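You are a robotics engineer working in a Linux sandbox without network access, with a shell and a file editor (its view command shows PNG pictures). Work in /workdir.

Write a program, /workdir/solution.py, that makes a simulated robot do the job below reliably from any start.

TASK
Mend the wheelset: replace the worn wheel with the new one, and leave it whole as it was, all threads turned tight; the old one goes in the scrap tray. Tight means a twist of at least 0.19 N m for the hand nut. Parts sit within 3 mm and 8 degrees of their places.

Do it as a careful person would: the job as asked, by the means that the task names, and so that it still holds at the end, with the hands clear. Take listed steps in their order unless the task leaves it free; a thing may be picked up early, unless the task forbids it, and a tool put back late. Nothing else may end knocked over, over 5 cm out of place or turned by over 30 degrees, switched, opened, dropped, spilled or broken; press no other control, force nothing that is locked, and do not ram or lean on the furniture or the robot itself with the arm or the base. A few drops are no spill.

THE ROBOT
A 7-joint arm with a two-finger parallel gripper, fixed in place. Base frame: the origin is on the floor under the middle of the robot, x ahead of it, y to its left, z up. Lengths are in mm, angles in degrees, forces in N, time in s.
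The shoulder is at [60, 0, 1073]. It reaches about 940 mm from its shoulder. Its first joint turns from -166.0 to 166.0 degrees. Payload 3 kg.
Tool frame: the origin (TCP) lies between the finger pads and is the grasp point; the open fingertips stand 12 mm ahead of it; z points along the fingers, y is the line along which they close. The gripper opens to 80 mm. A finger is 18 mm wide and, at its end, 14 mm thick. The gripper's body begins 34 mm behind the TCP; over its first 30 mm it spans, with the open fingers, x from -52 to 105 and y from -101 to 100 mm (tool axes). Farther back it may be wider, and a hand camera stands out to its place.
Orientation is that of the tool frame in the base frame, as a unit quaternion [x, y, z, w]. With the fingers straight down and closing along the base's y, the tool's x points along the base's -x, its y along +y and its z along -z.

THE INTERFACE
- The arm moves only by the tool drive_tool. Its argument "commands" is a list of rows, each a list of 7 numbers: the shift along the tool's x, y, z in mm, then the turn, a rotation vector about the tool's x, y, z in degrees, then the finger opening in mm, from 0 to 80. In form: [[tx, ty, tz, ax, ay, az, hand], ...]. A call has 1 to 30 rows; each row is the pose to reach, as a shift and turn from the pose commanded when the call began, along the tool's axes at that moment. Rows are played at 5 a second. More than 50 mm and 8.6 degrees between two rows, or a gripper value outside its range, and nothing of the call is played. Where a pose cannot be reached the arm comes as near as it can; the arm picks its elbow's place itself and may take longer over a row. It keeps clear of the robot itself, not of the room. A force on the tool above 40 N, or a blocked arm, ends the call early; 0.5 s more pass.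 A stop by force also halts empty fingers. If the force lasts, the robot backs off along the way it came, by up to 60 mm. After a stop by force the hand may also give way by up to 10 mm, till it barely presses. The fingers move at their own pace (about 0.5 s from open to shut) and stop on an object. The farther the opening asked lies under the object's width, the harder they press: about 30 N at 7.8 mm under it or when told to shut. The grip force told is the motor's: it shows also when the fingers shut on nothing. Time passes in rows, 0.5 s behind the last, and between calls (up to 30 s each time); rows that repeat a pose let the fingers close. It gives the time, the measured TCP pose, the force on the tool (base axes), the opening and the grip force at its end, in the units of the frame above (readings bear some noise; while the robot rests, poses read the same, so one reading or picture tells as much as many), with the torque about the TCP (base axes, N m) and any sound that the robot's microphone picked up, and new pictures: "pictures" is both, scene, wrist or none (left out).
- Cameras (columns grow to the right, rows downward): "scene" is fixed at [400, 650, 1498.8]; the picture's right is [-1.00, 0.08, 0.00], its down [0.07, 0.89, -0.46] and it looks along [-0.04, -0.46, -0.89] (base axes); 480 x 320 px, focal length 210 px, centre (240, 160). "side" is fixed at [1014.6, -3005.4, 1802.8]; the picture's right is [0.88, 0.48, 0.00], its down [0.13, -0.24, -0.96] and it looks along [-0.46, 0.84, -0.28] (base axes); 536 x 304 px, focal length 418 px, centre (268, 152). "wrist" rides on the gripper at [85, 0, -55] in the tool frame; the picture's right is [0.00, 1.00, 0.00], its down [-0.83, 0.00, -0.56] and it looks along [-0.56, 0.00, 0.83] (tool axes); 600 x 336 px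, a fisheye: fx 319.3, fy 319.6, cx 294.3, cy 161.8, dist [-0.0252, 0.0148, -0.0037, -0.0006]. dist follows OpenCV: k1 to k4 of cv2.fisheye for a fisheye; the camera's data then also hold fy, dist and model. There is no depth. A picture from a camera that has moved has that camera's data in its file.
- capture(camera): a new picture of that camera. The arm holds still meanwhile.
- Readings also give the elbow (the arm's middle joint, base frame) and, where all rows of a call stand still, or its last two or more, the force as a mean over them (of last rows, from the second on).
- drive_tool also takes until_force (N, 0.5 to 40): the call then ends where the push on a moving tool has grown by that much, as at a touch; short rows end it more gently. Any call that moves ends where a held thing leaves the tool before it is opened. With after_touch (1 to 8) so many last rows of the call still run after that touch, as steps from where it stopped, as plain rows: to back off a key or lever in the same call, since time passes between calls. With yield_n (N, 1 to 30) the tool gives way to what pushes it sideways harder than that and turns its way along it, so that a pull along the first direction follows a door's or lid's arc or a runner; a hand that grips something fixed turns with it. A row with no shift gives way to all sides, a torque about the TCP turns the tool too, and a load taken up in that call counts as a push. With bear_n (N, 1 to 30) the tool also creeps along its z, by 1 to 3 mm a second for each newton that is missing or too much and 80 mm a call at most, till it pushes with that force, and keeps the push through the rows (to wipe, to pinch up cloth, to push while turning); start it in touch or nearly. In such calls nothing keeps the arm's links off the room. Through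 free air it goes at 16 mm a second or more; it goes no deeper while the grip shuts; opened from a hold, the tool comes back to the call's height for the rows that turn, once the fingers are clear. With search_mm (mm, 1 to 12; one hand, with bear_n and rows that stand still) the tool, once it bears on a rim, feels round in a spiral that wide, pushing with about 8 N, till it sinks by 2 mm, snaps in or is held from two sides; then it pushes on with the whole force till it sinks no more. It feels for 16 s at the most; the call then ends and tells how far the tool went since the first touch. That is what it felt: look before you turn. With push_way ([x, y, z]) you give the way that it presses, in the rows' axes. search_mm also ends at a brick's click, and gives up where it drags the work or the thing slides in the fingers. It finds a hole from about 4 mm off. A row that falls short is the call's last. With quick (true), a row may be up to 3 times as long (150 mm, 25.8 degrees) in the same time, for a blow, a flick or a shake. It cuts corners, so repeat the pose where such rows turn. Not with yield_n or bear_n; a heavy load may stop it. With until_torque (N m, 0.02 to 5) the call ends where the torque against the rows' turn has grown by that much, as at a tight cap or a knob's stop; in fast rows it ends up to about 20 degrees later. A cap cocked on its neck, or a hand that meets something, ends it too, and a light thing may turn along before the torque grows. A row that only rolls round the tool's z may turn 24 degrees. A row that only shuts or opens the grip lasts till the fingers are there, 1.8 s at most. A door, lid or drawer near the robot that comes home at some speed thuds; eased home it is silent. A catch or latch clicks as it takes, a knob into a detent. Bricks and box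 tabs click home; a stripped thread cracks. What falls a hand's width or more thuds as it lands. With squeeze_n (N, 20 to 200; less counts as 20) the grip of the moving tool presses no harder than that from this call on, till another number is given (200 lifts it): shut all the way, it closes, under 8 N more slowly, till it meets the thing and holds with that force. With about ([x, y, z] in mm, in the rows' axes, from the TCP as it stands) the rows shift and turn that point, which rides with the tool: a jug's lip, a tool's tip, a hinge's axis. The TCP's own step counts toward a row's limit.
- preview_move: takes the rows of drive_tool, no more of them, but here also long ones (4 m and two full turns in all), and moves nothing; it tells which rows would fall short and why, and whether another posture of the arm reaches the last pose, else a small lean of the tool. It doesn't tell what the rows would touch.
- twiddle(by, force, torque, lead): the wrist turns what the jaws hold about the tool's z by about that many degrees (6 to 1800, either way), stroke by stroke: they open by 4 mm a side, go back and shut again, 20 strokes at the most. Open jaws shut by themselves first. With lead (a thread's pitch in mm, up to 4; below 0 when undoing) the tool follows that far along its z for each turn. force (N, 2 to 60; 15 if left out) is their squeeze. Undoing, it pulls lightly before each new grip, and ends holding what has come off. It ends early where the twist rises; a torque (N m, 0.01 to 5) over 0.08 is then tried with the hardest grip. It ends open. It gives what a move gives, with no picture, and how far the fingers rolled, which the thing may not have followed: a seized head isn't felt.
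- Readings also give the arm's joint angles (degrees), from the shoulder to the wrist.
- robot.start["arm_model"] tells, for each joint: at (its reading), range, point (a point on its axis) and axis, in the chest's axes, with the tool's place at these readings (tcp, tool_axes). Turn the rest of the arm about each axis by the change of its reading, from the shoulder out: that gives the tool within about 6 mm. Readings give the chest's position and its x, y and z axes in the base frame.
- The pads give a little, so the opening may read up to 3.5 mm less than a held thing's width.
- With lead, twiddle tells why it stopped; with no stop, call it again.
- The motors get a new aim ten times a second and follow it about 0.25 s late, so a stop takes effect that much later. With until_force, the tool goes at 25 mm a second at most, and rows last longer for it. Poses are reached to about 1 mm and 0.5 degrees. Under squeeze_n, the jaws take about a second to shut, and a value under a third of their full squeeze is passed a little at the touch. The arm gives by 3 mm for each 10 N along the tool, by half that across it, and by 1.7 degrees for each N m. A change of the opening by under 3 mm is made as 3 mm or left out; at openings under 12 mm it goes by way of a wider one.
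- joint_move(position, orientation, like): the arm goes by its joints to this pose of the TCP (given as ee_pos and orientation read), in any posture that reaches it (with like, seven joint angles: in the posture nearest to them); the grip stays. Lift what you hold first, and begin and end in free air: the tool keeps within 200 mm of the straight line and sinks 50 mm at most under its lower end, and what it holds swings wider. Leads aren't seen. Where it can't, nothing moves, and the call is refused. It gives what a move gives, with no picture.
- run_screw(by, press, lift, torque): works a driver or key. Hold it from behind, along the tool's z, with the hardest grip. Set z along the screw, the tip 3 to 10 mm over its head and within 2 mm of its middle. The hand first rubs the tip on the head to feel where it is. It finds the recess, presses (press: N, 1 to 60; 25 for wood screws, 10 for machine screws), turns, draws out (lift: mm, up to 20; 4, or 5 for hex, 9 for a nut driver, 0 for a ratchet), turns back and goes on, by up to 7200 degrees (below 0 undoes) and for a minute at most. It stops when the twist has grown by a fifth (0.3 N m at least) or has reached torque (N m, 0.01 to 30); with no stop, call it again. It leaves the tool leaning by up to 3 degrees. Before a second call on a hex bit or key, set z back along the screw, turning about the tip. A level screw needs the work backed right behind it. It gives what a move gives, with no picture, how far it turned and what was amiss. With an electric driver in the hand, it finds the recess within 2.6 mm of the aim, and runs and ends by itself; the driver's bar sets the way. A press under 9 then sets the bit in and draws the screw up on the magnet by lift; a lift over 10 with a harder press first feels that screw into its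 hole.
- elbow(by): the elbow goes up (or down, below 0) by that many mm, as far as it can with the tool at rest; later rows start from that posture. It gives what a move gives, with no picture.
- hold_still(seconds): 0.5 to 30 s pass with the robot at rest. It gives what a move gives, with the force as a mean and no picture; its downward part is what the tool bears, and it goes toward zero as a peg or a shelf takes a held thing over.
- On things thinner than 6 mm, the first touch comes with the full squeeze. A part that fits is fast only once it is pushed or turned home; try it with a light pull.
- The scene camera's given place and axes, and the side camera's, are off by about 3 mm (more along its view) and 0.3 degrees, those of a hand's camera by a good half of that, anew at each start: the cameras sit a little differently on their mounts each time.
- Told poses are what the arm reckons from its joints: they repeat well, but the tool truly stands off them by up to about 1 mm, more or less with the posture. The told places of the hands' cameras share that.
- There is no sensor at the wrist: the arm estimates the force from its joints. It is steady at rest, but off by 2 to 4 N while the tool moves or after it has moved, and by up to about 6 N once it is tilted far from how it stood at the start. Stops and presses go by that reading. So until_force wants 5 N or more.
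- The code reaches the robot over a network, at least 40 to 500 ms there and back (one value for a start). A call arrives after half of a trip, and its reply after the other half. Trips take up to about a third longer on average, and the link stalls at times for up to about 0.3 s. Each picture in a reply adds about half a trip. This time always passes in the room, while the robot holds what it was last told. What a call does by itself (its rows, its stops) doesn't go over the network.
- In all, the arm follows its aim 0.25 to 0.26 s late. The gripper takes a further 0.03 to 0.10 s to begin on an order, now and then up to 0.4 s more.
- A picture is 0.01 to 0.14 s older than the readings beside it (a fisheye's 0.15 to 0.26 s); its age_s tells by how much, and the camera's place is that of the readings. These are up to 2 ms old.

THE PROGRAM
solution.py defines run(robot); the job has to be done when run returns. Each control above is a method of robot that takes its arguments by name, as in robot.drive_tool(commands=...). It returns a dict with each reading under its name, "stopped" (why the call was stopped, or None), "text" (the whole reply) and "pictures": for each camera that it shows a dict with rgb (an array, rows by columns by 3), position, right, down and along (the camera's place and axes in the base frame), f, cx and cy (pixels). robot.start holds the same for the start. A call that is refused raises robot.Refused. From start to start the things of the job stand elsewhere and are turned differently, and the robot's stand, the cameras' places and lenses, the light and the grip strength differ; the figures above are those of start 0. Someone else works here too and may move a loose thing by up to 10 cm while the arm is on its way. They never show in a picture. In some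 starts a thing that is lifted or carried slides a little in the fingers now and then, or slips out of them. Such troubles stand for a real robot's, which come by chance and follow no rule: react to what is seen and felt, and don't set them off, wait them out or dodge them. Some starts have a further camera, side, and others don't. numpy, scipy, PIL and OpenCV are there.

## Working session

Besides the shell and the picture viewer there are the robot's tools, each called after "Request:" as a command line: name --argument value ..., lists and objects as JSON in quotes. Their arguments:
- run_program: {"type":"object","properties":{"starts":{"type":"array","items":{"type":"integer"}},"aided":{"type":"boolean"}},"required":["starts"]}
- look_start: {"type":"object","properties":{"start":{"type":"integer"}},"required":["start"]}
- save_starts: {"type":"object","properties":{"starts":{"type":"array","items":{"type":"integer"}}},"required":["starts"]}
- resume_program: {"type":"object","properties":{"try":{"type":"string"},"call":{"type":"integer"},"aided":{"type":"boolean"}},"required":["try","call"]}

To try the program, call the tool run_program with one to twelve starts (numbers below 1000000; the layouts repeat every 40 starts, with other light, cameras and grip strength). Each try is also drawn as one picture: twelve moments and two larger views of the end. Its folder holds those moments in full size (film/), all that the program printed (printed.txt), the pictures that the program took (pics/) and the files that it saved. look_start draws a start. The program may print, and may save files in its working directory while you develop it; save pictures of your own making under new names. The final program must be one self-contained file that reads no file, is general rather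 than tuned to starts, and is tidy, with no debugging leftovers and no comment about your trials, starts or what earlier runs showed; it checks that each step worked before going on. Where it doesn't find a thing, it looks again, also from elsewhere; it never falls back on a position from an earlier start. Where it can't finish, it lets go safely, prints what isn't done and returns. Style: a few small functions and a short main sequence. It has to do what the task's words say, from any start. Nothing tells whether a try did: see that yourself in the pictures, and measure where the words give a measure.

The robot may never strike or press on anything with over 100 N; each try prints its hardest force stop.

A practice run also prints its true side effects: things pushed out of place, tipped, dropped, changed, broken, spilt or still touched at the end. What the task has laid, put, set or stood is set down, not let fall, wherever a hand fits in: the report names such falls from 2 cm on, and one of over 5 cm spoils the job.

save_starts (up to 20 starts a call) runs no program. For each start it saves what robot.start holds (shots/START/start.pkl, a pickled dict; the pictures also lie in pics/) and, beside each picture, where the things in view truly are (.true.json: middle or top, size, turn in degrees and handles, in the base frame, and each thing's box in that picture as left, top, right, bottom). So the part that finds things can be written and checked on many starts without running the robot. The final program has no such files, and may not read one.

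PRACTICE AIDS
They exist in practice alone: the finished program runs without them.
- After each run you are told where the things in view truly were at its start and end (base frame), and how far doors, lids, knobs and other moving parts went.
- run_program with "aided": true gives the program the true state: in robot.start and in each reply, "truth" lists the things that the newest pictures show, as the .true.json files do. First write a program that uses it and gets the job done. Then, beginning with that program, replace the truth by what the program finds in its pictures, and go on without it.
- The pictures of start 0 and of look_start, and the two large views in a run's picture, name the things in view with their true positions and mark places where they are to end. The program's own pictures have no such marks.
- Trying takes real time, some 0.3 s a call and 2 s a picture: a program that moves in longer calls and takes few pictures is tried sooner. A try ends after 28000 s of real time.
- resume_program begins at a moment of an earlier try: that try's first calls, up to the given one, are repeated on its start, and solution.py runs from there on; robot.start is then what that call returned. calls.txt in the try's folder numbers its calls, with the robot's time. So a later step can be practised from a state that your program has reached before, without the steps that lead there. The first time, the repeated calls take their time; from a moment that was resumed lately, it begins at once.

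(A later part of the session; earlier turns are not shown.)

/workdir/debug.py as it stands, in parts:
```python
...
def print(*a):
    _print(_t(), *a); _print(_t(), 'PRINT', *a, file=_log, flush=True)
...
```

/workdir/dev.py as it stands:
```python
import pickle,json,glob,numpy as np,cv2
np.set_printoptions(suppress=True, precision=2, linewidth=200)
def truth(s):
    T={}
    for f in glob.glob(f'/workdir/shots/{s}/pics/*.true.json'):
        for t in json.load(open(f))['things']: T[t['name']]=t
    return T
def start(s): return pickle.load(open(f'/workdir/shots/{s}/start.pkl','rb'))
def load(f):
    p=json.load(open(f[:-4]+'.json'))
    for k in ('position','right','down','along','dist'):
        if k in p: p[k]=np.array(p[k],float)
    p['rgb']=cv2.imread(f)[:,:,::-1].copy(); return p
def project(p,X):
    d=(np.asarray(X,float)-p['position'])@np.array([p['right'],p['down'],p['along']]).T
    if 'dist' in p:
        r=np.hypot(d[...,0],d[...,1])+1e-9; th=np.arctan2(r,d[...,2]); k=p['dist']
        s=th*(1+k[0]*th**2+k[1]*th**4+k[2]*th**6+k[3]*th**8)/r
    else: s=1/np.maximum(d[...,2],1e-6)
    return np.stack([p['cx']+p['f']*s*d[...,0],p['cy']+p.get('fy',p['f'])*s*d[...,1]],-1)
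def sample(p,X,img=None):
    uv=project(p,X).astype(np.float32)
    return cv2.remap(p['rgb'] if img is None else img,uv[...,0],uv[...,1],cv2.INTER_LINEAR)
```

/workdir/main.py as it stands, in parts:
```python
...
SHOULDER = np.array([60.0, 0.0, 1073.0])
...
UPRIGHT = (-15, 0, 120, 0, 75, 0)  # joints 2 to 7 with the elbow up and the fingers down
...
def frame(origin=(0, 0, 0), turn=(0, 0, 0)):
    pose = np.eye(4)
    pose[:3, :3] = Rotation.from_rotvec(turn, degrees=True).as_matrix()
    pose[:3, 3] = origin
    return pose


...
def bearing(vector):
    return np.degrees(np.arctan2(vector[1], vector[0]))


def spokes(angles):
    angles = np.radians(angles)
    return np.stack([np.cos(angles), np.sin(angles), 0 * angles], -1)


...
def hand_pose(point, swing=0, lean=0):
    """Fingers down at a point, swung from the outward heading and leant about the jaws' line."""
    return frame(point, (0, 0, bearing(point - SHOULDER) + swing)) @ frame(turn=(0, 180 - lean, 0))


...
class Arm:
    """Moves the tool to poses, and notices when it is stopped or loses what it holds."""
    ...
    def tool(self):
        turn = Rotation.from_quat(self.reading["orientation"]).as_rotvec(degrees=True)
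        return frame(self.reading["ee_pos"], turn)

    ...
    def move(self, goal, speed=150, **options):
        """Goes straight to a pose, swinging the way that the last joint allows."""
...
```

Request:
run_program --starts '[300,301,302,303,304,305,306,307,308,309,310,311]'

```text
start 300: the program ran to its end; ended at 759 s after 445 calls; force stops 0; side effects: none; picture: runs/029_start300/film.png
truly, at the start (base frame, mm): roughing wheel middle [373.0, 660.0, 784.0], turned -90.0 degrees; polishing wheel middle [373.0, 660.0, 812.0], turned -90.0 degrees; new wheel middle [319.0, 799.0, 754.0], turned -62.0 degrees; clamp flange middle [373.0, 660.0, 859.0], turned -90.0 degrees; hand nut middle [373.0, 660.0, 878.0], turned -90.0 degrees; worn wheel middle [373.0, 660.0, 840.0], turned -90.0 degrees; scrap tray top [418.0, 503.0, 744.0], turned 90.0 degrees
truly, at the end (base frame, mm): roughing wheel middle [373.0, 660.0, 784.0], turned -90.0 degrees; polishing wheel middle [373.0, 660.0, 812.0], turned -90.0 degrees; new wheel middle [372.0, 660.0, 840.0], turned -89.0 degrees; clamp flange middle [373.0, 660.0, 859.0], turned -9.0 degrees; hand nut middle [373.0, 660.0, 878.0], turned 178.0 degrees; worn wheel middle [418.0, 502.0, 758.0], turned -64.0 degrees; scrap tray top [418.0, 503.0, 744.0], turned 90.0 degrees; battery middle [367.0, 325.0, 768.0], turned -90.0 degrees; battery middle [367.0, 290.0, 768.0], turned -90.0 degrees; lens stop middle [442.0, 330.0, 762.0], turned -90.0 degrees; scrap tray middle [418.0, 503.0, 750.0], turned -90.0 degrees; target lamp middle [367.0, 255.0, 756.0], turned -90.0 degrees
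truly, parts that move: teal mailer right inner wall turns from 90 (shut) to 0 (open) degrees: 0 at the start, 0 to 0 on the way, 0 at the end; teal mailer right wall top turns from 90 (shut) to 0 (open) degrees: 0 at the start, 0 to 0 on the way, 0 at the end; teal mailer right outer wall turns from 90 (shut) to 0 (open) degrees: -0 at the start, -0 to -0 on the way, -0 at the end; teal mailer right front ear turns from 90 (shut) to 0 (open) degrees: -0 at the start, -0 to -0 on the way, -0 at the end; teal mailer right back ear turns from 90 (shut) to 0 (open) degrees: 0 at the start, 0 to 0 on the way, 0 at the end; teal mailer right lid wing turns from 90 (shut) to 0 (open) degrees: 0 at the start, 0 to 0 on the way, 0 at the end; teal mailer back wall turns from 90 (shut) to 0 (open) degrees: -0 at the start, -0 to -0 on the way, -0 at the end; teal mailer front wall turns from 90 (shut) to 0 (open) degrees: 0 at the start, 0 to 0 on the way, 0 at the end
setback: the worn wheel slipped out of the fingers
setback: the worn wheel slipped out of the fingers
setback: the new wheel needs another grip
setback: the clamp flange slipped out of the fingers
the wheel set is mended

start 301: the program ran to its end; ended at 971 s after 441 calls; force stops 0; side effects: ws nut on the floor; picture: runs/029_start301/film.png
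truly, at the start (base frame, mm): roughing wheel middle [646.0, 306.0, 784.0], turned -45.0 degrees; polishing wheel middle [646.0, 306.0, 812.0], turned -45.0 degrees; new wheel middle [612.0, 507.0, 754.0], turned -57.0 degrees; clamp flange middle [646.0, 306.0, 859.0], turned -45.0 degrees; hand nut middle [646.0, 306.0, 878.0], turned -45.0 degrees; worn wheel middle [646.0, 306.0, 840.0], turned -45.0 degrees; scrap tray top [788.0, 227.0, 744.0], turned 135.0 degrees; spray carton middle [366.0, 409.0, 751.0], turned 45.0 degrees; teal mailer right inner wall middle [346.0, 510.0, 741.0], turned to 0.0 degrees (shut 90.0, open 0.0); teal mailer right front ear middle [229.0, 504.0, 741.0], turned to -0.0 degrees (shut 90.0, open 0.0); teal mailer right wall top middle [322.0, 534.0, 741.0], turned to 0.0 degrees (shut 90.0, open 0.0); cloth carton middle [453.0, 492.0, 749.0], turned 45.0 degrees; teal mailer right outer wall middle [297.0, 559.0, 741.0], turned to -0.0 degrees (shut 90.0, open 0.0); teal mailer right back ear middle [351.0, 627.0, 741.0], turned to 0.0 degrees (shut 90.0, open 0.0)
truly, at the end (base frame, mm): roughing wheel middle [646.0, 306.0, 784.0], turned -45.0 degrees; polishing wheel middle [646.0, 306.0, 812.0], turned -45.0 degrees; new wheel middle [612.0, 507.0, 754.0], turned -57.0 degrees; clamp flange middle [646.0, 306.0, 859.0], turned -45.0 degrees; hand nut middle [272.0, 40.0, 12.0], turned -23.0 degrees; worn wheel middle [646.0, 306.0, 840.0], turned -45.0 degrees; scrap tray top [790.0, 228.0, 744.0], turned 135.0 degrees
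truly, parts that move: teal mailer right inner wall turns from 90 (shut) to 0 (open) degrees: 0 at the start, 0 to 0 on the way, 0 at the end; teal mailer right front ear turns from 90 (shut) to 0 (open) degrees: -0 at the start, -0 to -0 on the way, -0 at the end; teal mailer right wall top turns from 90 (shut) to 0 (open) degrees: 0 at the start, 0 to 0 on the way, 0 at the end; teal mailer right outer wall turns from 90 (shut) to 0 (open) degrees: -0 at the start, -0 to -0 on the way, -0 at the end; teal mailer right back ear turns from 90 (shut) to 0 (open) degrees: 0 at the start, 0 to 0 on the way, 0 at the end; teal mailer right lid wing turns from 90 (shut) to 0 (open) degrees: 0 at the start, 0 to 0 on the way, 0 at the end
setback: the hand nut slipped out of the fingers
setback: the hand nut was not found
setback: the upturned nut slipped out of the fingers
setback: the upturned nut was not found
setback: the upturned nut was not found
setback: the upturned nut was not found
setback: the upturned nut was not found
stopped: too many setbacks; not done: take off the hand nut, take off the clamp flange, scrap the worn wheel, put on the new wheel, put on the clamp flange, put on the hand nut

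start 302: the program ran to its end; ended at 581 s after 318 calls; force stops 0; side effects: none; picture: runs/029_start302/film.png
truly, at the start (base frame, mm): roughing wheel middle [433.0, 518.0, 784.0], turned -45.0 degrees; polishing wheel middle [433.0, 518.0, 812.0], turned -45.0 degrees; new wheel middle [506.0, 601.0, 754.0], turned 85.0 degrees; clamp flange middle [433.0, 518.0, 859.0], turned -45.0 degrees; hand nut middle [433.0, 518.0, 878.0], turned -45.0 degrees; worn wheel middle [433.0, 518.0, 840.0], turned -45.0 degrees; scrap tray top [576.0, 439.0, 744.0], turned 135.0 degrees
truly, at the end (base frame, mm): roughing wheel middle [433.0, 518.0, 784.0], turned -45.0 degrees; polishing wheel middle [433.0, 518.0, 812.0], turned -45.0 degrees; new wheel middle [434.0, 519.0, 840.0], turned -45.0 degrees; clamp flange middle [434.0, 518.0, 859.0], turned -128.0 degrees; hand nut middle [433.0, 518.0, 878.0], turned -49.0 degrees; worn wheel middle [574.0, 439.0, 758.0], turned -90.0 degrees; scrap tray top [576.0, 439.0, 744.0], turned 135.0 degrees
truly, parts that move: teal mailer right inner wall turns from 90 (shut) to 0 (open) degrees: 0 at the start, 0 to 0 on the way, 0 at the end; teal mailer right wall top turns from 90 (shut) to 0 (open) degrees: 0 at the start, 0 to 0 on the way, 0 at the end; teal mailer right outer wall turns from 90 (shut) to 0 (open) degrees: -0 at the start, -0 to -0 on the way, -0 at the end; teal mailer right front ear turns from 90 (shut) to 0 (open) degrees: -0 at the start, -0 to -0 on the way, -0 at the end; teal mailer right back ear turns from 90 (shut) to 0 (open) degrees: 0 at the start, 0 to 0 on the way, 0 at the end; teal mailer right lid wing turns from 90 (shut) to 0 (open) degrees: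 0 at the start, 0 to 0 on the way, 0 at the end
the wheel set is mended

start 303: the program ran to its end; ended at 524 s after 314 calls; force stops 0; side effects: none; picture: runs/029_start303/film.png
truly, at the start (base frame, mm): roughing wheel middle [190.0, 723.0, 784.0], turned 0.0 degrees; polishing wheel middle [190.0, 723.0, 812.0], turned 0.0 degrees; new wheel middle [47.0, 656.0, 754.0], turned -85.0 degrees; clamp flange middle [190.0, 723.0, 859.0], turned 0.0 degrees; hand nut middle [190.0, 723.0, 878.0], turned 0.0 degrees; worn wheel middle [190.0, 723.0, 840.0], turned 0.0 degrees; scrap tray top [347.0, 768.0, 744.0], turned -180.0 degrees; spray carton middle [-80.0, 598.0, 751.0], turned 90.0 degrees; teal mailer right front ear middle [-245.0, 568.0, 741.0], turned to -0.0 degrees (shut 90.0, open 0.0); teal mailer right inner wall middle [-166.0, 655.0, 741.0], turned to 0.0 degrees (shut 90.0, open 0.0); teal mailer right wall top middle [-200.0, 655.0, 741.0], turned to 0.0 degrees (shut 90.0, open 0.0); teal mailer right outer wall middle [-235.0, 655.0, 741.0], turned to -0.0 degrees (shut 90.0, open 0.0); cloth carton middle [-78.0, 718.0, 749.0], turned 90.0 degrees
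truly, at the end (base frame, mm): roughing wheel middle [190.0, 723.0, 784.0], turned 0.0 degrees; polishing wheel middle [190.0, 723.0, 812.0], turned 0.0 degrees; new wheel middle [190.0, 722.0, 840.0], turned 2.0 degrees; clamp flange middle [189.0, 723.0, 859.0], turned 71.0 degrees; hand nut middle [190.0, 723.0, 878.0], turned 136.0 degrees; worn wheel middle [345.0, 763.0, 758.0], turned 80.0 degrees; scrap tray top [347.0, 768.0, 744.0], turned -180.0 degrees
truly, parts that move: teal mailer right front ear turns from 90 (shut) to 0 (open) degrees: -0 at the start, -0 to -0 on the way, -0 at the end; teal mailer right inner wall turns from 90 (shut) to 0 (open) degrees: 0 at the start, 0 to 0 on the way, 0 at the end; teal mailer right wall top turns from 90 (shut) to 0 (open) degrees: 0 at the start, 0 to 0 on the way, 0 at the end; teal mailer right outer wall turns from 90 (shut) to 0 (open) degrees: -0 at the start, -0 to -0 on the way, -0 at the end; teal mailer right back ear turns from 90 (shut) to 0 (open) degrees: 0 at the start, 0 to 0 on the way, 0 at the end; teal mailer right lid wing turns from 90 (shut) to 0 (open) degrees: 0 at the start, 0 to 0 on the way, 0 at the end
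the wheel set is mended

start 304: the program ran to its end; ended at 580 s after 336 calls; force stops 0; side effects: none; picture: runs/029_start304/film.png
truly, at the start (base frame, mm): roughing wheel middle [723.0, 210.0, 784.0], turned -90.0 degrees; polishing wheel middle [723.0, 210.0, 812.0], turned -90.0 degrees; new wheel middle [739.0, 360.0, 754.0], turned -20.0 degrees; clamp flange middle [723.0, 210.0, 859.0], turned -90.0 degrees; hand nut middle [723.0, 210.0, 878.0], turned -90.0 degrees; worn wheel middle [723.0, 210.0, 840.0], turned -90.0 degrees; scrap tray top [768.0, 53.0, 744.0], turned 90.0 degrees
truly, at the end (base frame, mm): roughing wheel middle [723.0, 210.0, 784.0], turned -90.0 degrees; polishing wheel middle [723.0, 210.0, 812.0], turned -90.0 degrees; new wheel middle [724.0, 210.0, 840.0], turned -90.0 degrees; clamp flange middle [723.0, 210.0, 859.0], turned -91.0 degrees; hand nut middle [723.0, 210.0, 878.0], turned -90.0 degrees; worn wheel middle [766.0, 52.0, 758.0], turned -20.0 degrees; scrap tray top [768.0, 53.0, 744.0], turned 90.0 degrees
truly, parts that move: teal mailer right inner wall turns from 90 (shut) to 0 (open) degrees: 0 at the start, 0 to 0 on the way, 0 at the end; teal mailer right wall top turns from 90 (shut) to 0 (open) degrees: 0 at the start, 0 to 0 on the way, 0 at the end; teal mailer right outer wall turns from 90 (shut) to 0 (open) degrees: -0 at the start, -0 to -0 on the way, -0 at the end; teal mailer right front ear turns from 90 (shut) to 0 (open) degrees: -0 at the start, -0 to -0 on the way, -0 at the end; teal mailer right back ear turns from 90 (shut) to 0 (open) degrees: 0 at the start, 0 to 0 on the way, 0 at the end; teal mailer right lid wing turns from 90 (shut)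 to 0 (open) degrees: 0 at the start, 0 to 0 on the way, 0 at the end; teal mailer front wall turns from 90 (shut) to 0 (open) degrees: 0 at the start, 0 to 0 on the way, 0 at the end; teal mailer back wall turns from 90 (shut) to 0 (open) degrees: -0 at the start, -0 to -0 on the way, -0 at the end
the wheel set is mended

start 305: the program ran to its end; ended at 625 s after 333 calls; force stops 0; side effects: none; picture: runs/029_start305/film.png
truly, at the start (base frame, mm): roughing wheel middle [221.0, 660.0, 784.0], turned -45.0 degrees; polishing wheel middle [221.0, 660.0, 812.0], turned -45.0 degrees; new wheel middle [126.0, 787.0, 754.0], turned 128.0 degrees; clamp flange middle [221.0, 660.0, 859.0], turned -45.0 degrees; hand nut middle [221.0, 660.0, 878.0], turned -45.0 degrees; worn wheel middle [221.0, 660.0, 840.0], turned -45.0 degrees; scrap tray top [364.0, 581.0, 744.0], turned 135.0 degrees; battery middle [479.0, 394.0, 768.0], turned -45.0 degrees; battery middle [454.0, 419.0, 768.0], turned -45.0 degrees; marker pin middle [526.0, 346.0, 757.0], turned -45.0 degrees; target lamp middle [503.0, 369.0, 756.0], turned -45.0 degrees; marker pin middle [547.0, 325.0, 757.0], turned -45.0 degrees; marker pin middle [569.0, 304.0, 757.0], turned -45.0 degrees; parts stand middle [509.0, 363.0, 748.0], turned -45.0 degrees; lens stop middle [503.0, 475.0, 762.0], turned -45.0 degrees; battery cover middle [606.0, 366.0, 751.0], turned -45.0 degrees
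truly, at the end (base frame, mm): roughing wheel middle [221.0, 660.0, 784.0], turned -45.0 degrees; polishing wheel middle [221.0, 660.0, 812.0], turned -45.0 degrees; new wheel middle [221.0, 660.0, 840.0], turned -42.0 degrees; clamp flange middle [222.0, 660.0, 859.0], turned -77.0 degrees; hand nut middle [221.0, 660.0, 878.0], turned -141.0 degrees; worn wheel middle [362.0, 580.0, 758.0], turned 15.0 degrees; scrap tray top [364.0, 581.0, 744.0], turned 135.0 degrees
truly, parts that move: teal mailer right inner wall turns from 90 (shut) to 0 (open) degrees: 0 at the start, 0 to 0 on the way, 0 at the end; teal mailer right wall top turns from 90 (shut) to 0 (open) degrees: 0 at the start, 0 to 0 on the way, 0 at the end; teal mailer right outer wall turns from 90 (shut) to 0 (open) degrees: -0 at the start, -0 to -0 on the way, -0 at the end; teal mailer right front ear turns from 90 (shut) to 0 (open) degrees: -0 at the start, -0 to -0 on the way, -0 at the end; teal mailer right back ear turns from 90 (shut) to 0 (open) degrees: 0 at the start, 0 to 0 on the way, 0 at the end; teal mailer right lid wing turns from 90 (shut) to 0 (open) degrees: 0 at the start, 0 to 0 on the way, 0 at the end; teal mailer back wall turns from 90 (shut) to 0 (open) degrees: -0 at the start, -0 to -0 on the way, -0 at the end; teal mailer lid turns from 90 (shut) to 0 (open) degrees: -0 at the start, -0 to -0 on the way, -0 at the end
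the wheel set is mended

start 306: the program ran to its end; ended at 614 s after 318 calls; force stops 0; side effects: none; picture: runs/029_start306/film.png
truly, at the start (base frame, mm): roughing wheel middle [433.0, 589.0, 784.0], turned -45.0 degrees; polishing wheel middle [433.0, 589.0, 812.0], turned -45.0 degrees; new wheel middle [330.0, 715.0, 754.0], turned -116.0 degrees; clamp flange middle [433.0, 589.0, 859.0], turned -45.0 degrees; hand nut middle [433.0, 589.0, 878.0], turned -45.0 degrees; worn wheel middle [433.0, 589.0, 840.0], turned -45.0 degrees; scrap tray top [576.0, 510.0, 744.0], turned 135.0 degrees; battery middle [666.0, 348.0, 768.0], turned -45.0 degrees; battery middle [691.0, 323.0, 768.0], turned -45.0 degrees; target lamp middle [716.0, 298.0, 756.0], turned -45.0 degrees; marker pin middle [738.0, 276.0, 757.0], turned -45.0 degrees; parts stand middle [721.0, 293.0, 748.0], turned -45.0 degrees; marker pin middle [759.0, 255.0, 757.0], turned -45.0 degrees; marker pin middle [781.0, 233.0, 757.0], turned -45.0 degrees; lens stop middle [716.0, 404.0, 762.0], turned -45.0 degrees; axis wheel middle [772.0, 355.0, 746.0], turned -45.0 degrees
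truly, at the end (base frame, mm): roughing wheel middle [433.0, 589.0, 784.0], turned -45.0 degrees; polishing wheel middle [433.0, 589.0, 812.0], turned -45.0 degrees; new wheel middle [434.0, 590.0, 840.0], turned -44.0 degrees; clamp flange middle [433.0, 590.0, 859.0], turned -91.0 degrees; hand nut middle [433.0, 589.0, 878.0], turned 42.0 degrees; worn wheel middle [573.0, 507.0, 758.0], turned -95.0 degrees; scrap tray top [576.0, 510.0, 744.0], turned 135.0 degrees
truly, parts that move: teal mailer right inner wall turns from 90 (shut) to 0 (open) degrees: 0 at the start, 0 to 0 on the way, 0 at the end; teal mailer right wall top turns from 90 (shut) to 0 (open) degrees: 0 at the start, 0 to 0 on the way, 0 at the end; teal mailer right outer wall turns from 90 (shut) to 0 (open) degrees: -0 at the start, -0 to -0 on the way, -0 at the end; teal mailer right front ear turns from 90 (shut) to 0 (open) degrees: -0 at the start, -0 to -0 on the way, -0 at the end; teal mailer right back ear turns from 90 (shut) to 0 (open) degrees: 0 at the start, 0 to 0 on the way, 0 at the end; teal mailer right lid wing turns from 90 (shut) to 0 (open) degrees: 0 at the start, 0 to 0 on the way, 0 at the end
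the wheel set is mended

start 307: the program ran to its end; ended at 592 s after 322 calls; force stops 0; side effects: none; picture: runs/029_start307/film.png
truly, at the start (base frame, mm): roughing wheel middle [292.0, 589.0, 784.0], turned -45.0 degrees; polishing wheel middle [292.0, 589.0, 812.0], turned -45.0 degrees; new wheel middle [141.0, 634.0, 754.0], turned -71.0 degrees; clamp flange middle [292.0, 589.0, 859.0], turned -45.0 degrees; hand nut middle [292.0, 589.0, 878.0], turned -45.0 degrees; worn wheel middle [292.0, 589.0, 840.0], turned -45.0 degrees; scrap tray top [435.0, 510.0, 744.0], turned 135.0 degrees; battery middle [525.0, 348.0, 768.0], turned -45.0 degrees; scrap tray middle [435.0, 510.0, 750.0], turned -45.0 degrees; battery middle [549.0, 323.0, 768.0], turned -45.0 degrees; lens stop middle [574.0, 404.0, 762.0], turned -45.0 degrees; target lamp middle [574.0, 298.0, 756.0], turned -45.0 degrees; parts stand middle [580.0, 293.0, 748.0], turned -45.0 degrees
truly, at the end (base frame, mm): roughing wheel middle [292.0, 589.0, 784.0], turned -45.0 degrees; polishing wheel middle [292.0, 589.0, 812.0], turned -45.0 degrees; new wheel middle [292.0, 590.0, 840.0], turned -45.0 degrees; clamp flange middle [292.0, 589.0, 859.0], turned -34.0 degrees; hand nut middle [292.0, 589.0, 878.0], turned 141.0 degrees; worn wheel middle [432.0, 509.0, 758.0], turned 20.0 degrees; scrap tray top [435.0, 510.0, 744.0], turned 135.0 degrees
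truly, parts that move: teal mailer right inner wall turns from 90 (shut) to 0 (open) degrees: 0 at the start, 0 to 0 on the way, 0 at the end; teal mailer right wall top turns from 90 (shut) to 0 (open) degrees: 0 at the start, 0 to 0 on the way, 0 at the end; teal mailer right back ear turns from 90 (shut) to 0 (open) degrees: 0 at the start, 0 to 0 on the way, 0 at the end; teal mailer right outer wall turns from 90 (shut) to 0 (open) degrees: -0 at the start, -0 to -0 on the way, -0 at the end; teal mailer right lid wing turns from 90 (shut) to 0 (open) degrees: 0 at the start, 0 to 0 on the way, 0 at the end; teal mailer right front ear turns from 90 (shut) to 0 (open) degrees: -0 at the start, -0 to -0 on the way, -0 at the end; teal mailer back wall turns from 90 (shut) to 0 (open) degrees: -0 at the start, -0 to -0 on the way, -0 at the end; teal mailer lid turns from 90 (shut) to 0 (open) degrees: -0 at the start, -0 to -0 on the way, -0 at the end
the wheel set is mended

start 308: the program ran to its end; ended at 616 s after 384 calls; force stops 0; side effects: none; picture: runs/029_start308/film.png
truly, at the start (base frame, mm): roughing wheel middle [221.0, 660.0, 784.0], turned -45.0 degrees; polishing wheel middle [221.0, 660.0, 812.0], turned -45.0 degrees; new wheel middle [70.0, 725.0, 754.0], turned -79.0 degrees; clamp flange middle [221.0, 660.0, 859.0], turned -45.0 degrees; hand nut middle [221.0, 660.0, 878.0], turned -45.0 degrees; worn wheel middle [221.0, 660.0, 840.0], turned -45.0 degrees; scrap tray top [364.0, 581.0, 744.0], turned 135.0 degrees
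truly, at the end (base frame, mm): roughing wheel middle [221.0, 660.0, 784.0], turned -45.0 degrees; polishing wheel middle [221.0, 660.0, 812.0], turned -45.0 degrees; new wheel middle [221.0, 659.0, 840.0], turned -43.0 degrees; clamp flange middle [222.0, 660.0, 859.0], turned -27.0 degrees; hand nut middle [221.0, 660.0, 878.0], turned -143.0 degrees; worn wheel middle [364.0, 577.0, 758.0], turned -11.0 degrees; scrap tray top [364.0, 581.0, 744.0], turned 135.0 degrees
truly, parts that move: teal mailer right inner wall turns from 90 (shut) to 0 (open) degrees: 0 at the start, 0 to 0 on the way, 0 at the end; teal mailer right wall top turns from 90 (shut) to 0 (open) degrees: 0 at the start, 0 to 0 on the way, 0 at the end; teal mailer right outer wall turns from 90 (shut) to 0 (open) degrees: -0 at the start, -0 to -0 on the way, -0 at the end; teal mailer right front ear turns from 90 (shut) to 0 (open) degrees: -0 at the start, -0 to -0 on the way, -0 at the end; teal mailer right back ear turns from 90 (shut) to 0 (open) degrees: 0 at the start, 0 to 0 on the way, 0 at the end; teal mailer right lid wing turns from 90 (shut) to 0 (open) degrees: 0 at the start, 0 to 0 on the way, 0 at the end; teal mailer front wall turns from 90 (shut) to 0 (open) degrees: 0 at the start, 0 to 0 on the way, 0 at the end
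setback: the worn wheel slipped out of the fingers
the wheel set is mended

start 309: the program ran to its end; ended at 599 s after 350 calls; force stops 0; side effects: none; picture: runs/029_start309/film.png
truly, at the start (base frame, mm): roughing wheel middle [363.0, 589.0, 784.0], turned -45.0 degrees; polishing wheel middle [363.0, 589.0, 812.0], turned -45.0 degrees; new wheel middle [310.0, 759.0, 754.0], turned -131.0 degrees; clamp flange middle [363.0, 589.0, 859.0], turned -45.0 degrees; hand nut middle [363.0, 589.0, 878.0], turned -45.0 degrees; worn wheel middle [363.0, 589.0, 840.0], turned -45.0 degrees; scrap tray top [506.0, 510.0, 744.0], turned 135.0 degrees
truly, at the end (base frame, mm): roughing wheel middle [363.0, 589.0, 784.0], turned -45.0 degrees; polishing wheel middle [363.0, 589.0, 812.0], turned -45.0 degrees; new wheel middle [363.0, 589.0, 840.0], turned -42.0 degrees; clamp flange middle [363.0, 589.0, 859.0], turned 10.0 degrees; hand nut middle [363.0, 589.0, 878.0], turned 135.0 degrees; worn wheel middle [503.0, 510.0, 758.0], turned 25.0 degrees; scrap tray top [506.0, 510.0, 744.0], turned 135.0 degrees
truly, parts that move: teal mailer right inner wall turns from 90 (shut) to 0 (open) degrees: 0 at the start, 0 to 0 on the way, 0 at the end; teal mailer right wall top turns from 90 (shut) to 0 (open) degrees: 0 at the start, 0 to 0 on the way, 0 at the end; teal mailer right outer wall turns from 90 (shut) to 0 (open) degrees: -0 at the start, -0 to -0 on the way, -0 at the end; teal mailer right front ear turns from 90 (shut) to 0 (open) degrees: -0 at the start, -0 to -0 on the way, -0 at the end; teal mailer right back ear turns from 90 (shut) to 0 (open) degrees: 0 at the start, 0 to 0 on the way, 0 at the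 end; teal mailer right lid wing turns from 90 (shut) to 0 (open) degrees: 0 at the start, 0 to 0 on the way, 0 at the end
setback: the clamp flange slipped out of the fingers
the wheel set is mended

start 310: the program ran to its end; ended at 608 s after 380 calls; force stops 0; side effects: none; picture: runs/029_start310/film.png
truly, at the start (base frame, mm): roughing wheel middle [221.0, 660.0, 784.0], turned -45.0 degrees; polishing wheel middle [221.0, 660.0, 812.0], turned -45.0 degrees; new wheel middle [173.0, 802.0, 754.0], turned 113.0 degrees; clamp flange middle [221.0, 660.0, 859.0], turned -45.0 degrees; hand nut middle [221.0, 660.0, 878.0], turned -45.0 degrees; worn wheel middle [221.0, 660.0, 840.0], turned -45.0 degrees; scrap tray top [364.0, 581.0, 744.0], turned 135.0 degrees
truly, at the end (base frame, mm): roughing wheel middle [221.0, 660.0, 784.0], turned -45.0 degrees; polishing wheel middle [221.0, 660.0, 812.0], turned -45.0 degrees; new wheel middle [222.0, 660.0, 840.0], turned -44.0 degrees; clamp flange middle [222.0, 659.0, 859.0], turned -68.0 degrees; hand nut middle [221.0, 660.0, 878.0], turned 60.0 degrees; worn wheel middle [365.0, 580.0, 758.0], turned 10.0 degrees; scrap tray top [364.0, 581.0, 744.0], turned 135.0 degrees
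truly, parts that move: teal mailer right inner wall turns from 90 (shut) to 0 (open) degrees: 0 at the start, 0 to 0 on the way, 0 at the end; teal mailer right wall top turns from 90 (shut) to 0 (open) degrees: 0 at the start, 0 to 0 on the way, 0 at the end; teal mailer right outer wall turns from 90 (shut) to 0 (open) degrees: -0 at the start, -0 to -0 on the way, -0 at the end; teal mailer right front ear turns from 90 (shut) to 0 (open) degrees: -0 at the start, -0 to -0 on the way, -0 at the end; teal mailer right back ear turns from 90 (shut) to 0 (open) degrees: 0 at the start, 0 to 0 on the way, 0 at the end; teal mailer right lid wing turns from 90 (shut) to 0 (open) degrees: 0 at the start, 0 to 0 on the way, 0 at the end; teal mailer front wall turns from 90 (shut) to 0 (open) degrees: 0 at the start, 0 to 0 on the way, 0 at the end
setback: the clamp flange slipped out of the fingers
the wheel set is mended

start 311: the program ran to its end; ended at 594 s after 315 calls; force stops 0; side effects: none; picture: runs/029_start311/film.png
truly, at the start (base frame, mm): roughing wheel middle [390.0, 623.0, 784.0], turned 0.0 degrees; polishing wheel middle [390.0, 623.0, 812.0], turned 0.0 degrees; new wheel middle [231.0, 660.0, 754.0], turned -158.0 degrees; clamp flange middle [390.0, 623.0, 859.0], turned 0.0 degrees; hand nut middle [390.0, 623.0, 878.0], turned 0.0 degrees; worn wheel middle [390.0, 623.0, 840.0], turned 0.0 degrees; scrap tray top [547.0, 668.0, 744.0], turned -180.0 degrees
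truly, at the end (base frame, mm): roughing wheel middle [390.0, 623.0, 784.0], turned 0.0 degrees; polishing wheel middle [390.0, 623.0, 812.0], turned 0.0 degrees; new wheel middle [390.0, 623.0, 840.0], turned 0.0 degrees; clamp flange middle [390.0, 623.0, 859.0], turned -34.0 degrees; hand nut middle [390.0, 623.0, 878.0], turned 49.0 degrees; worn wheel middle [542.0, 663.0, 758.0], turned -10.0 degrees; scrap tray top [547.0, 668.0, 744.0], turned -180.0 degrees; spray carton middle [120.0, 498.0, 751.0], turned 90.0 degrees
truly, parts that move: teal mailer right inner wall turns from 90 (shut) to 0 (open) degrees: 0 at the start, 0 to 0 on the way, 0 at the end; teal mailer right wall top turns from 90 (shut) to 0 (open) degrees: 0 at the start, 0 to 0 on the way, 0 at the end; teal mailer right lid wing turns from 90 (shut) to 0 (open) degrees: 0 at the start, 0 to 0 on the way, 0 at the end; teal mailer right back ear turns from 90 (shut) to 0 (open) degrees: 0 at the start, 0 to 0 on the way, 0 at the end; teal mailer right outer wall turns from 90 (shut) to 0 (open) degrees: -0 at the start, -0 to -0 on the way, -0 at the end; teal mailer lid turns from 90 (shut) to 0 (open) degrees: -0 at the start, -0 to -0 on the way, -0 at the end; teal mailer tuck flap turns from 90 (shut) to 0 (open) degrees: -0 at the start, -0 to -0 on the way, -0 at the end; teal mailer right front ear turns from 90 (shut) to 0 (open) degrees: -0 at the start, -0 to -0 on the way, -0 at the end
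the wheel set is mended
```

View /workdir/runs/029_start301/film.png

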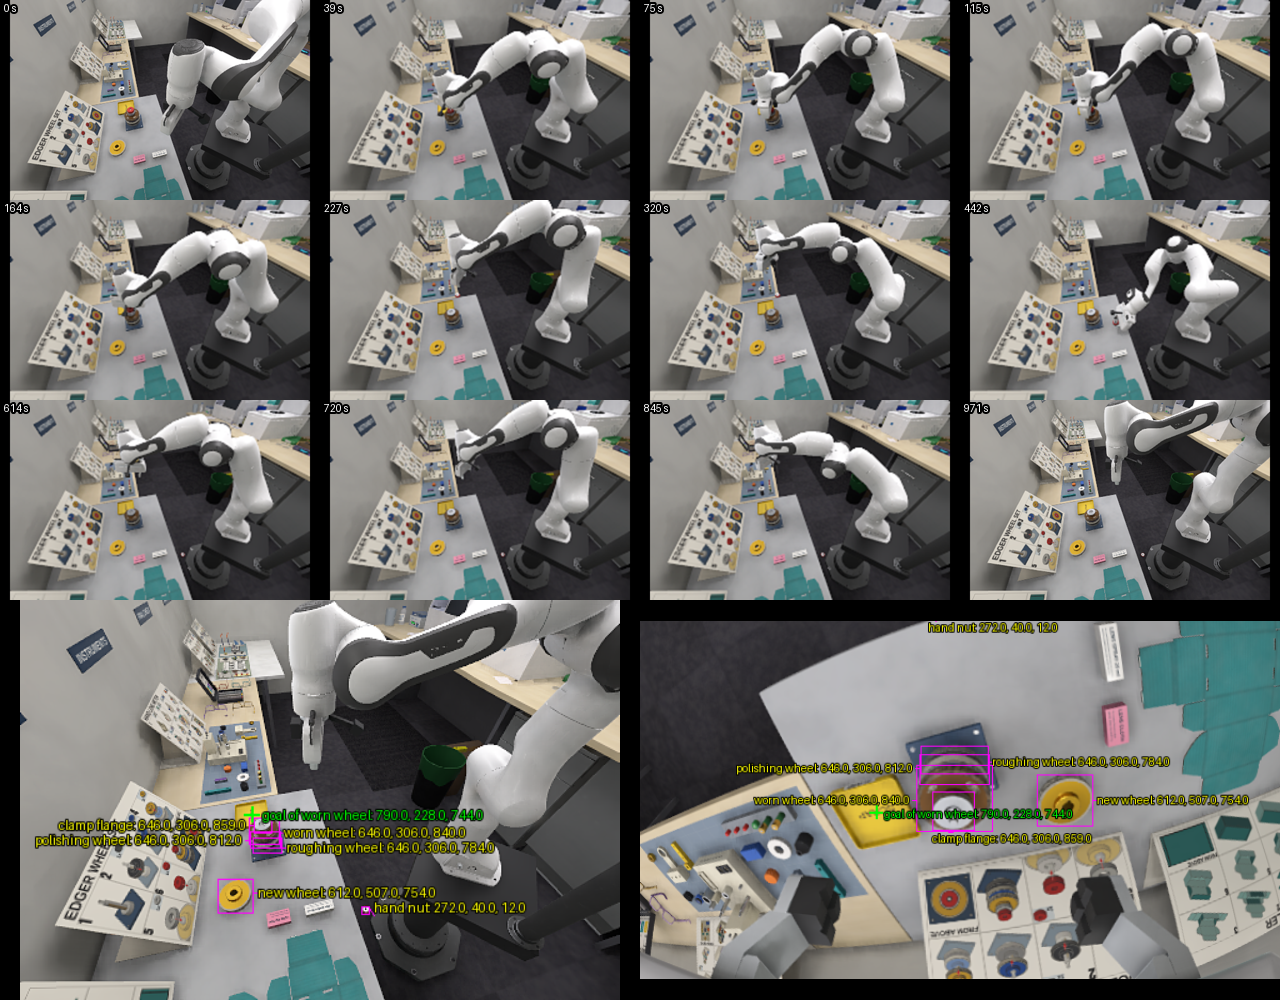

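```bash
cd /workdir; ls runs/029_start301 runs/029_start301/pics | head -80; sed -n 1,12p runs/029_start301/calls.txt | cut -c1-260; cat rv.py
```

```text
runs/029_start301:
calls.txt
film
film.png
pics
printed.txt
solution.py

runs/029_start301/pics:
000_scene.json
000_scene.png
000_side.json
000_side.png
000_wrist.json
000_wrist.png
005_wrist.json
005_wrist.png
007_wrist.json
007_wrist.png
010_wrist.json
010_wrist.png
018_wrist.json
018_wrist.png
020_wrist.json
020_wrist.png
023_wrist.json
023_wrist.png
026_wrist.json
026_wrist.png
031_wrist.json
031_wrist.png
033_wrist.json
033_wrist.png
037_wrist.json
037_wrist.png
038_wrist.json
038_wrist.png
042_wrist.json
042_wrist.png
127_wrist.json
127_wrist.png
129_wrist.json
129_wrist.png
132_wrist.json
132_wrist.png
135_wrist.json
135_wrist.png
138_wrist.json
138_wrist.png
140_wrist.json
140_wrist.png
142_wrist.json
142_wrist.png
145_wrist.json
145_wrist.png
147_wrist.json
147_wrist.png
150_wrist.json
150_wrist.png
152_wrist.json
152_wrist.png
154_wrist.json
154_wrist.png
165_wrist.json
165_wrist.png
167_wrist.json
167_wrist.png
169_wrist.json
169_wrist.png
173_wrist.json
173_wrist.png
175_wrist.json
175_wrist.png
177_wrist.json
177_wrist.png
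179_wrist.json
179_wrist.png
182_wrist.json
182_wrist.png
184_wrist.json
1 0.9 s drive_tool
2 3.8 s joint_move
3 5.6 s drive_tool
4 6.8 s drive_tool
5 9.9 s drive_tool
6 11.1 s drive_tool
7 12.7 s drive_tool
8 13.9 s drive_tool
9 15.5 s drive_tool
10 17.5 s drive_tool
11 18.7 s drive_tool
12 20.1 s drive_tool
"""replay views of a practice run: views(folder) -> list of (View, meta)"""
import sys; sys.path.insert(0,'/workdir')
from dev import *
import main as M
PARTS={p.name:p for p in (M.NUT,M.FLANGE,M.WORN,M.NEW,M.LOWER,M.UPTURNED)}
def files(run): return sorted(glob.glob(f'/workdir/runs/{run}/pics/*_wrist.png'),key=lambda f:int(f.split('/')[-1].split('_')[0]))[1:]
def metas(run): return pickle.load(open(f'/workdir/runs/{run}/views.pkl','rb'))
def view(run,i):
    m=metas(run)[i]; p=load(files(run)[i])
    assert np.allclose(p['position'],m['position'],atol=.2)
    a=M.Arm.__new__(M.Arm); a.reading=m; a.camera=m['camera']; a.held=PARTS.get(m['held']); a.hold=m['hold']
    return M.View(p,a),m
if __name__=='__main__':
    # rv.py cols scale run:i,j,k ...
    ims=[]
    for a in sys.argv[3:]:
        run,idx=a.split(':')
        for i in map(int,idx.split(',')):
            im=cv2.resize(cv2.imread(files(run)[i]),None,fx=float(sys.argv[2]),fy=float(sys.argv[2]),interpolation=cv2.INTER_CUBIC)
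            cv2.putText(im,f'{run}:{i}',(3,12),0,0.4,(0,255,0),1); ims.append(im)
    c=int(sys.argv[1])
    while len(ims)%c: ims.append(0*ims[0])
    cv2.imwrite('/workdir/v/a.png',np.vstack([np.hstack(ims[i:i+c]) for i in range(0,len(ims),c)]))
```

```bash
cd /workdir && python3 - <<'E'
import glob,json
fs=sorted(glob.glob('runs/029_start301/pics/*_wrist.json'))
t={int(l.split()[0]):l.split()[1] for l in open('runs/029_start301/calls.txt') if l[0].isdigit()}
for i,f in enumerate(fs[1:]):
    n=int(f.split('/')[-1][:3]); j=json.load(open(f))
    if 100<n<290: print(i,n,t.get(n),[round(x) for x in j['position']],[round(x,2) for x in j['along']])
E
```

```text
12 127 243.2 [347, 150, 1061] [0.5, 0.26, -0.83]
13 129 249.0 [556, 85, 1061] [-0.26, 0.5, -0.83]
14 132 254.5 [622, 293, 1061] [-0.5, -0.26, -0.83]
15 135 260.7 [413, 359, 1061] [0.26, -0.5, -0.83]
16 138 272.8 [670, 247, 1061] [0.52, 0.21, -0.82]
17 140 275.3 [601, 366, 1060] [0.47, 0.31, -0.83]
18 142 280.5 [445, 348, 1061] [0.41, 0.38, -0.83]
19 145 286.8 [350, 213, 1060] [0.45, 0.34, -0.83]
20 147 291.0 [412, 111, 1060] [0.53, 0.18, -0.83]
21 150 296.6 [579, 123, 1061] [0.54, 0.12, -0.83]
22 152 300.6 [347, 150, 1061] [0.5, 0.26, -0.83]
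23 154 303.3 [670, 52, 1059] [0.55, 0.06, -0.83]
24 165 329.3 [600, 47, 1061] [0.56, 0.04, -0.83]
25 167 334.5 [769, -94, 1060] [-0.06, 0.56, -0.82]
26 169 338.2 [909, 74, 1061] [-0.56, -0.05, -0.83]
27 173 346.1 [741, 215, 1061] [0.05, -0.56, -0.83]
28 175 350.7 [671, 247, 1060] [0.52, 0.21, -0.83]
29 177 354.6 [601, 366, 1060] [0.47, 0.31, -0.83]
30 179 359.2 [445, 348, 1060] [0.42, 0.38, -0.82]
31 182 363.9 [350, 214, 1061] [0.45, 0.33, -0.83]
32 184 366.2 [412, 112, 1061] [0.53, 0.17, -0.83]
33 186 368.9 [578, 122, 1061] [0.55, 0.13, -0.82]
34 193 381.6 [601, 46, 1061] [0.56, 0.05, -0.83]
35 195 385.2 [768, -94, 1062] [-0.05, 0.56, -0.83]
36 197 387.9 [909, 74, 1061] [-0.56, -0.05, -0.83]
37 201 397.0 [740, 215, 1060] [0.05, -0.56, -0.83]
38 203 401.2 [671, 248, 1061] [0.52, 0.21, -0.83]
39 206 406.1 [601, 366, 1060] [0.47, 0.32, -0.83]
40 208 409.6 [445, 348, 1061] [0.41, 0.38, -0.83]
41 210 411.9 [350, 214, 1060] [0.45, 0.34, -0.83]
42 212 416.0 [411, 111, 1061] [0.54, 0.16, -0.83]
43 214 419.6 [578, 122, 1061] [0.55, 0.14, -0.83]
44 217 431.8 [693, 66, 991] [0.55, 0.06, -0.83]
45 219 434.7 [600, 47, 1060] [0.56, 0.05, -0.83]
46 221 437.8 [687, 46, 1061] [0.56, 0.04, -0.83]
47 224 442.3 [600, 47, 1060] [0.56, 0.05, -0.83]
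48 226 445.6 [708, 62, 990] [0.56, 0.05, -0.83]
49 231 459.8 [730, 14, 844] [0.42, 0.37, -0.83]
50 232 461.4 [730, 14, 844] [0.42, 0.37, -0.83]
51 235 468.3 [731, 14, 812] [0.42, 0.36, -0.83]
52 244 492.0 [421, 227, 845] [0.55, 0.0, -0.83]
53 253 513.1 [367, 157, 1061] [0.5, 0.26, -0.83]
54 256 518.3 [427, 189, 991] [0.5, 0.26, -0.83]
55 260 524.2 [519, 242, 890] [0.1, 0.09, -0.99]
56 261 525.5 [519, 242, 890] [0.1, 0.09, -0.99]
57 264 536.3 [518, 243, 858] [0.1, 0.09, -0.99]
58 280 582.4 [600, 46, 1062] [0.56, 0.05, -0.83]
59 282 586.8 [768, -94, 1061] [-0.05, 0.56, -0.83]
60 284 590.7 [909, 74, 1061] [-0.56, -0.05, -0.83]
61 287 596.5 [741, 215, 1061] [0.05, -0.56, -0.83]
```

```bash
cd /workdir && sed -n 112,128p runs/029_start301/calls.txt | tr '\n' ';'; echo; sed -n 152,166p runs/029_start301/calls.txt | tr '\n' ';'; echo; sed -n 262,281p runs/029_start301/calls.txt | tr '\n' ';'; python3 rv.py 3 0.8 029_start301:12,22,23,24,44,46,51,52,53,55,57,58
```

```text
112 212.1 s drive_tool;113 214.5 s drive_tool;114 215.7 s drive_tool;115 218.7 s drive_tool;116 219.8 s drive_tool;117 223.1 s drive_tool;118 224.2 s drive_tool;119 227.1 s drive_tool;120 228.3 s drive_tool;121 232.3 s drive_tool;122 233.5 s drive_tool;123 236.9 s drive_tool;124 238.1 s drive_tool;125 239.6 s drive_tool;126 241.0 s drive_tool;127 243.2 s drive_tool;128 245.2 s drive_tool;
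152 300.6 s drive_tool;153 302.2 s drive_tool;154 303.3 s drive_tool;155 305.1 s joint_move;156 306.1 s drive_tool;157 309.1 s drive_tool;158 310.2 s drive_tool;159 313.7 s drive_tool;160 314.9 s drive_tool;161 318.4 s drive_tool;162 319.6 s drive_tool;163 326.8 s drive_tool;164 328.2 s drive_tool;165 329.3 s drive_tool;166 333.3 s drive_tool;
262 530.2 s drive_tool;263 531.4 s drive_tool;264 536.3 s drive_tool;265 537.5 s drive_tool;266 544.7 s drive_tool;267 546.3 s drive_tool;268 547.5 s drive_tool;269 552.8 s drive_tool;270 554.0 s drive_tool;271 558.2 s drive_tool;272 559.4 s drive_tool;273 562.9 s drive_tool;274 564.1 s drive_tool;275 568.1 s drive_tool;276 569.4 s drive_tool;277 572.9 s drive_tool;278 574.2 s drive_tool;279 580.4 s drive_tool;280 582.4 s drive_tool;281 585.6 s drive_tool;
```

View /workdir/v/a.png

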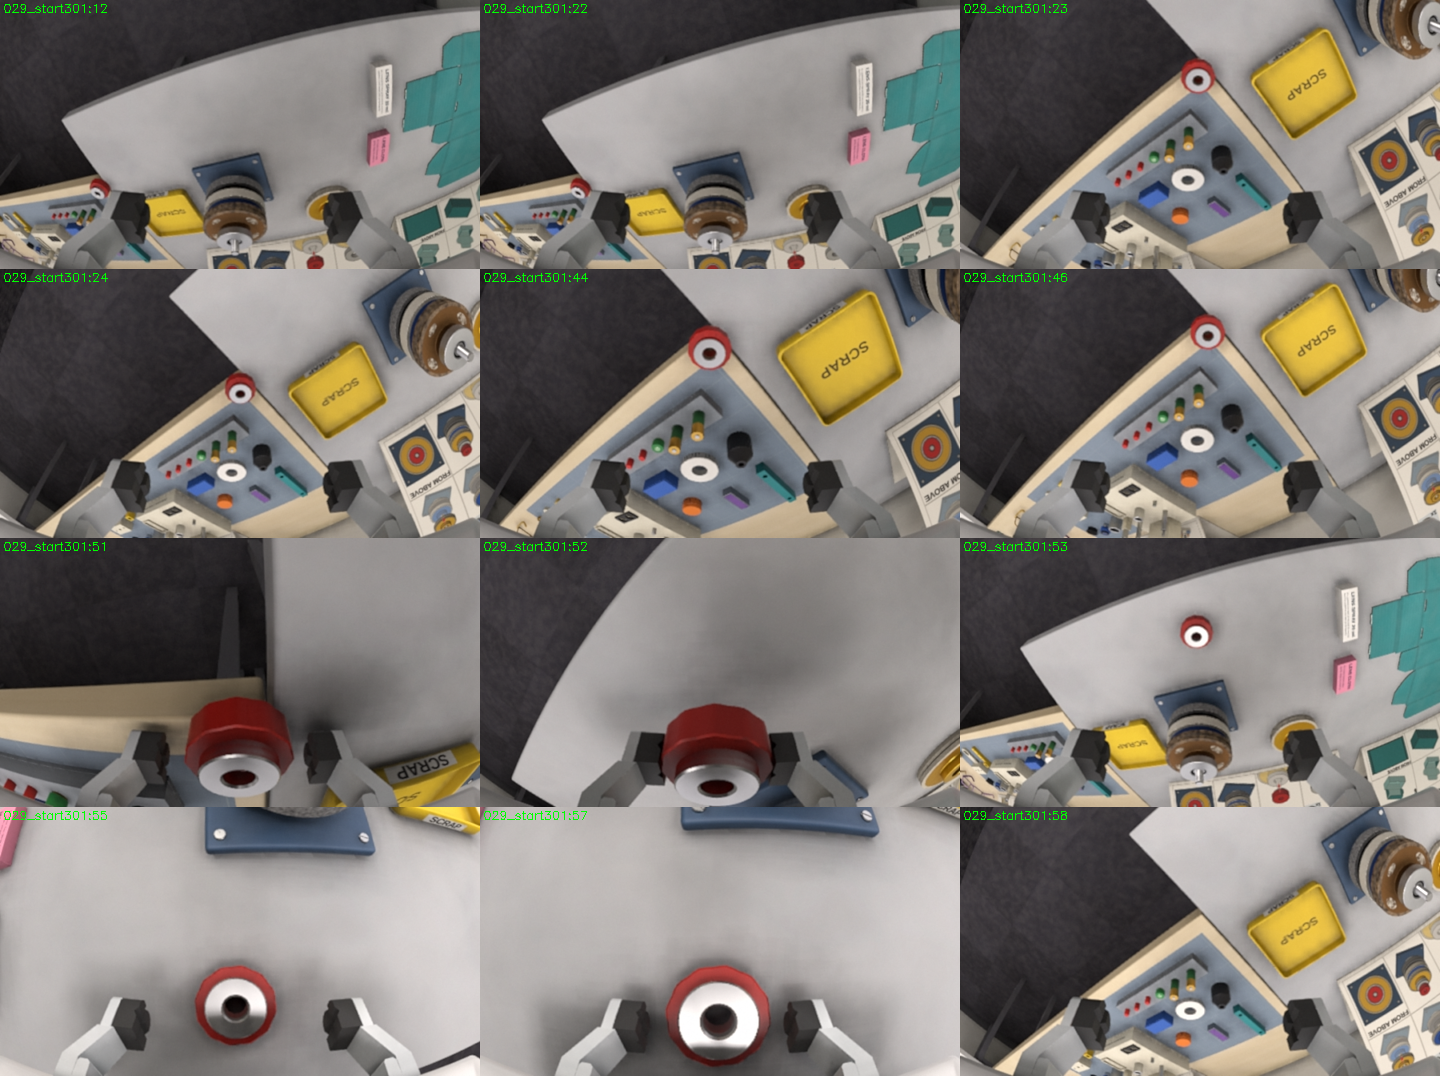

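```bash
cd /workdir && cat > exp.py <<'E'


np.set_printoptions(suppress=True, precision=1, linewidth=200)
def run(robot):
    arm = Arm(robot)
    j0 = robot.start["joint angles"]; p0 = robot.start["ee_pos"]; o0 = robot.start["orientation"]
    def st(tag):
        r = arm.reading
        print(tag, np.array(r["ee_pos"]), np.int32(r["joint angles"]), 'elbow', np.int32(r["elbow"]), r["stopped"])
    def jm(direction, r=480, z=80):
        pose = hand_pose(SHOULDER + r * spokes(direction) + (0, 0, z))
        try:
            arm.reading = robot.joint_move(position=pose[:3, 3].tolist(), like=[float(direction), *UPRIGHT],
                orientation=Rotation.from_matrix(pose[:3, :3]).as_quat().tolist())
            st('  JM OK'); return True
        except robot.Refused as e:
            print('  refused', str(e)[:150]); return False
    def home():
        try:
            arm.reading = robot.joint_move(position=list(p0), orientation=list(o0), like=list(j0)); st('  home')
        except robot.Refused as e: print('  home refused', str(e)[:100])
    st('start')
    out = spokes(bearing(arm.tool[:3, 3] - SHOULDER)); side = np.cross((0, 0, 1), out); up = np.array([0, 0, 1.])
    for name, d in [('up100', 100 * up), ('up200', 200 * up), ('in80', -80 * out), ('in80 up100', -80 * out + 100 * up), ('down80', -80 * up), ('left100', 100 * side)]:
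        try:
            arm.move(frame(d) @ arm.tool)
        except Setback as e:
            print(name, 'setback', e)
        st(name)
        jm(80)
        home()
E
cat main.py exp.py > solution.py
```

```text
(no output)
```

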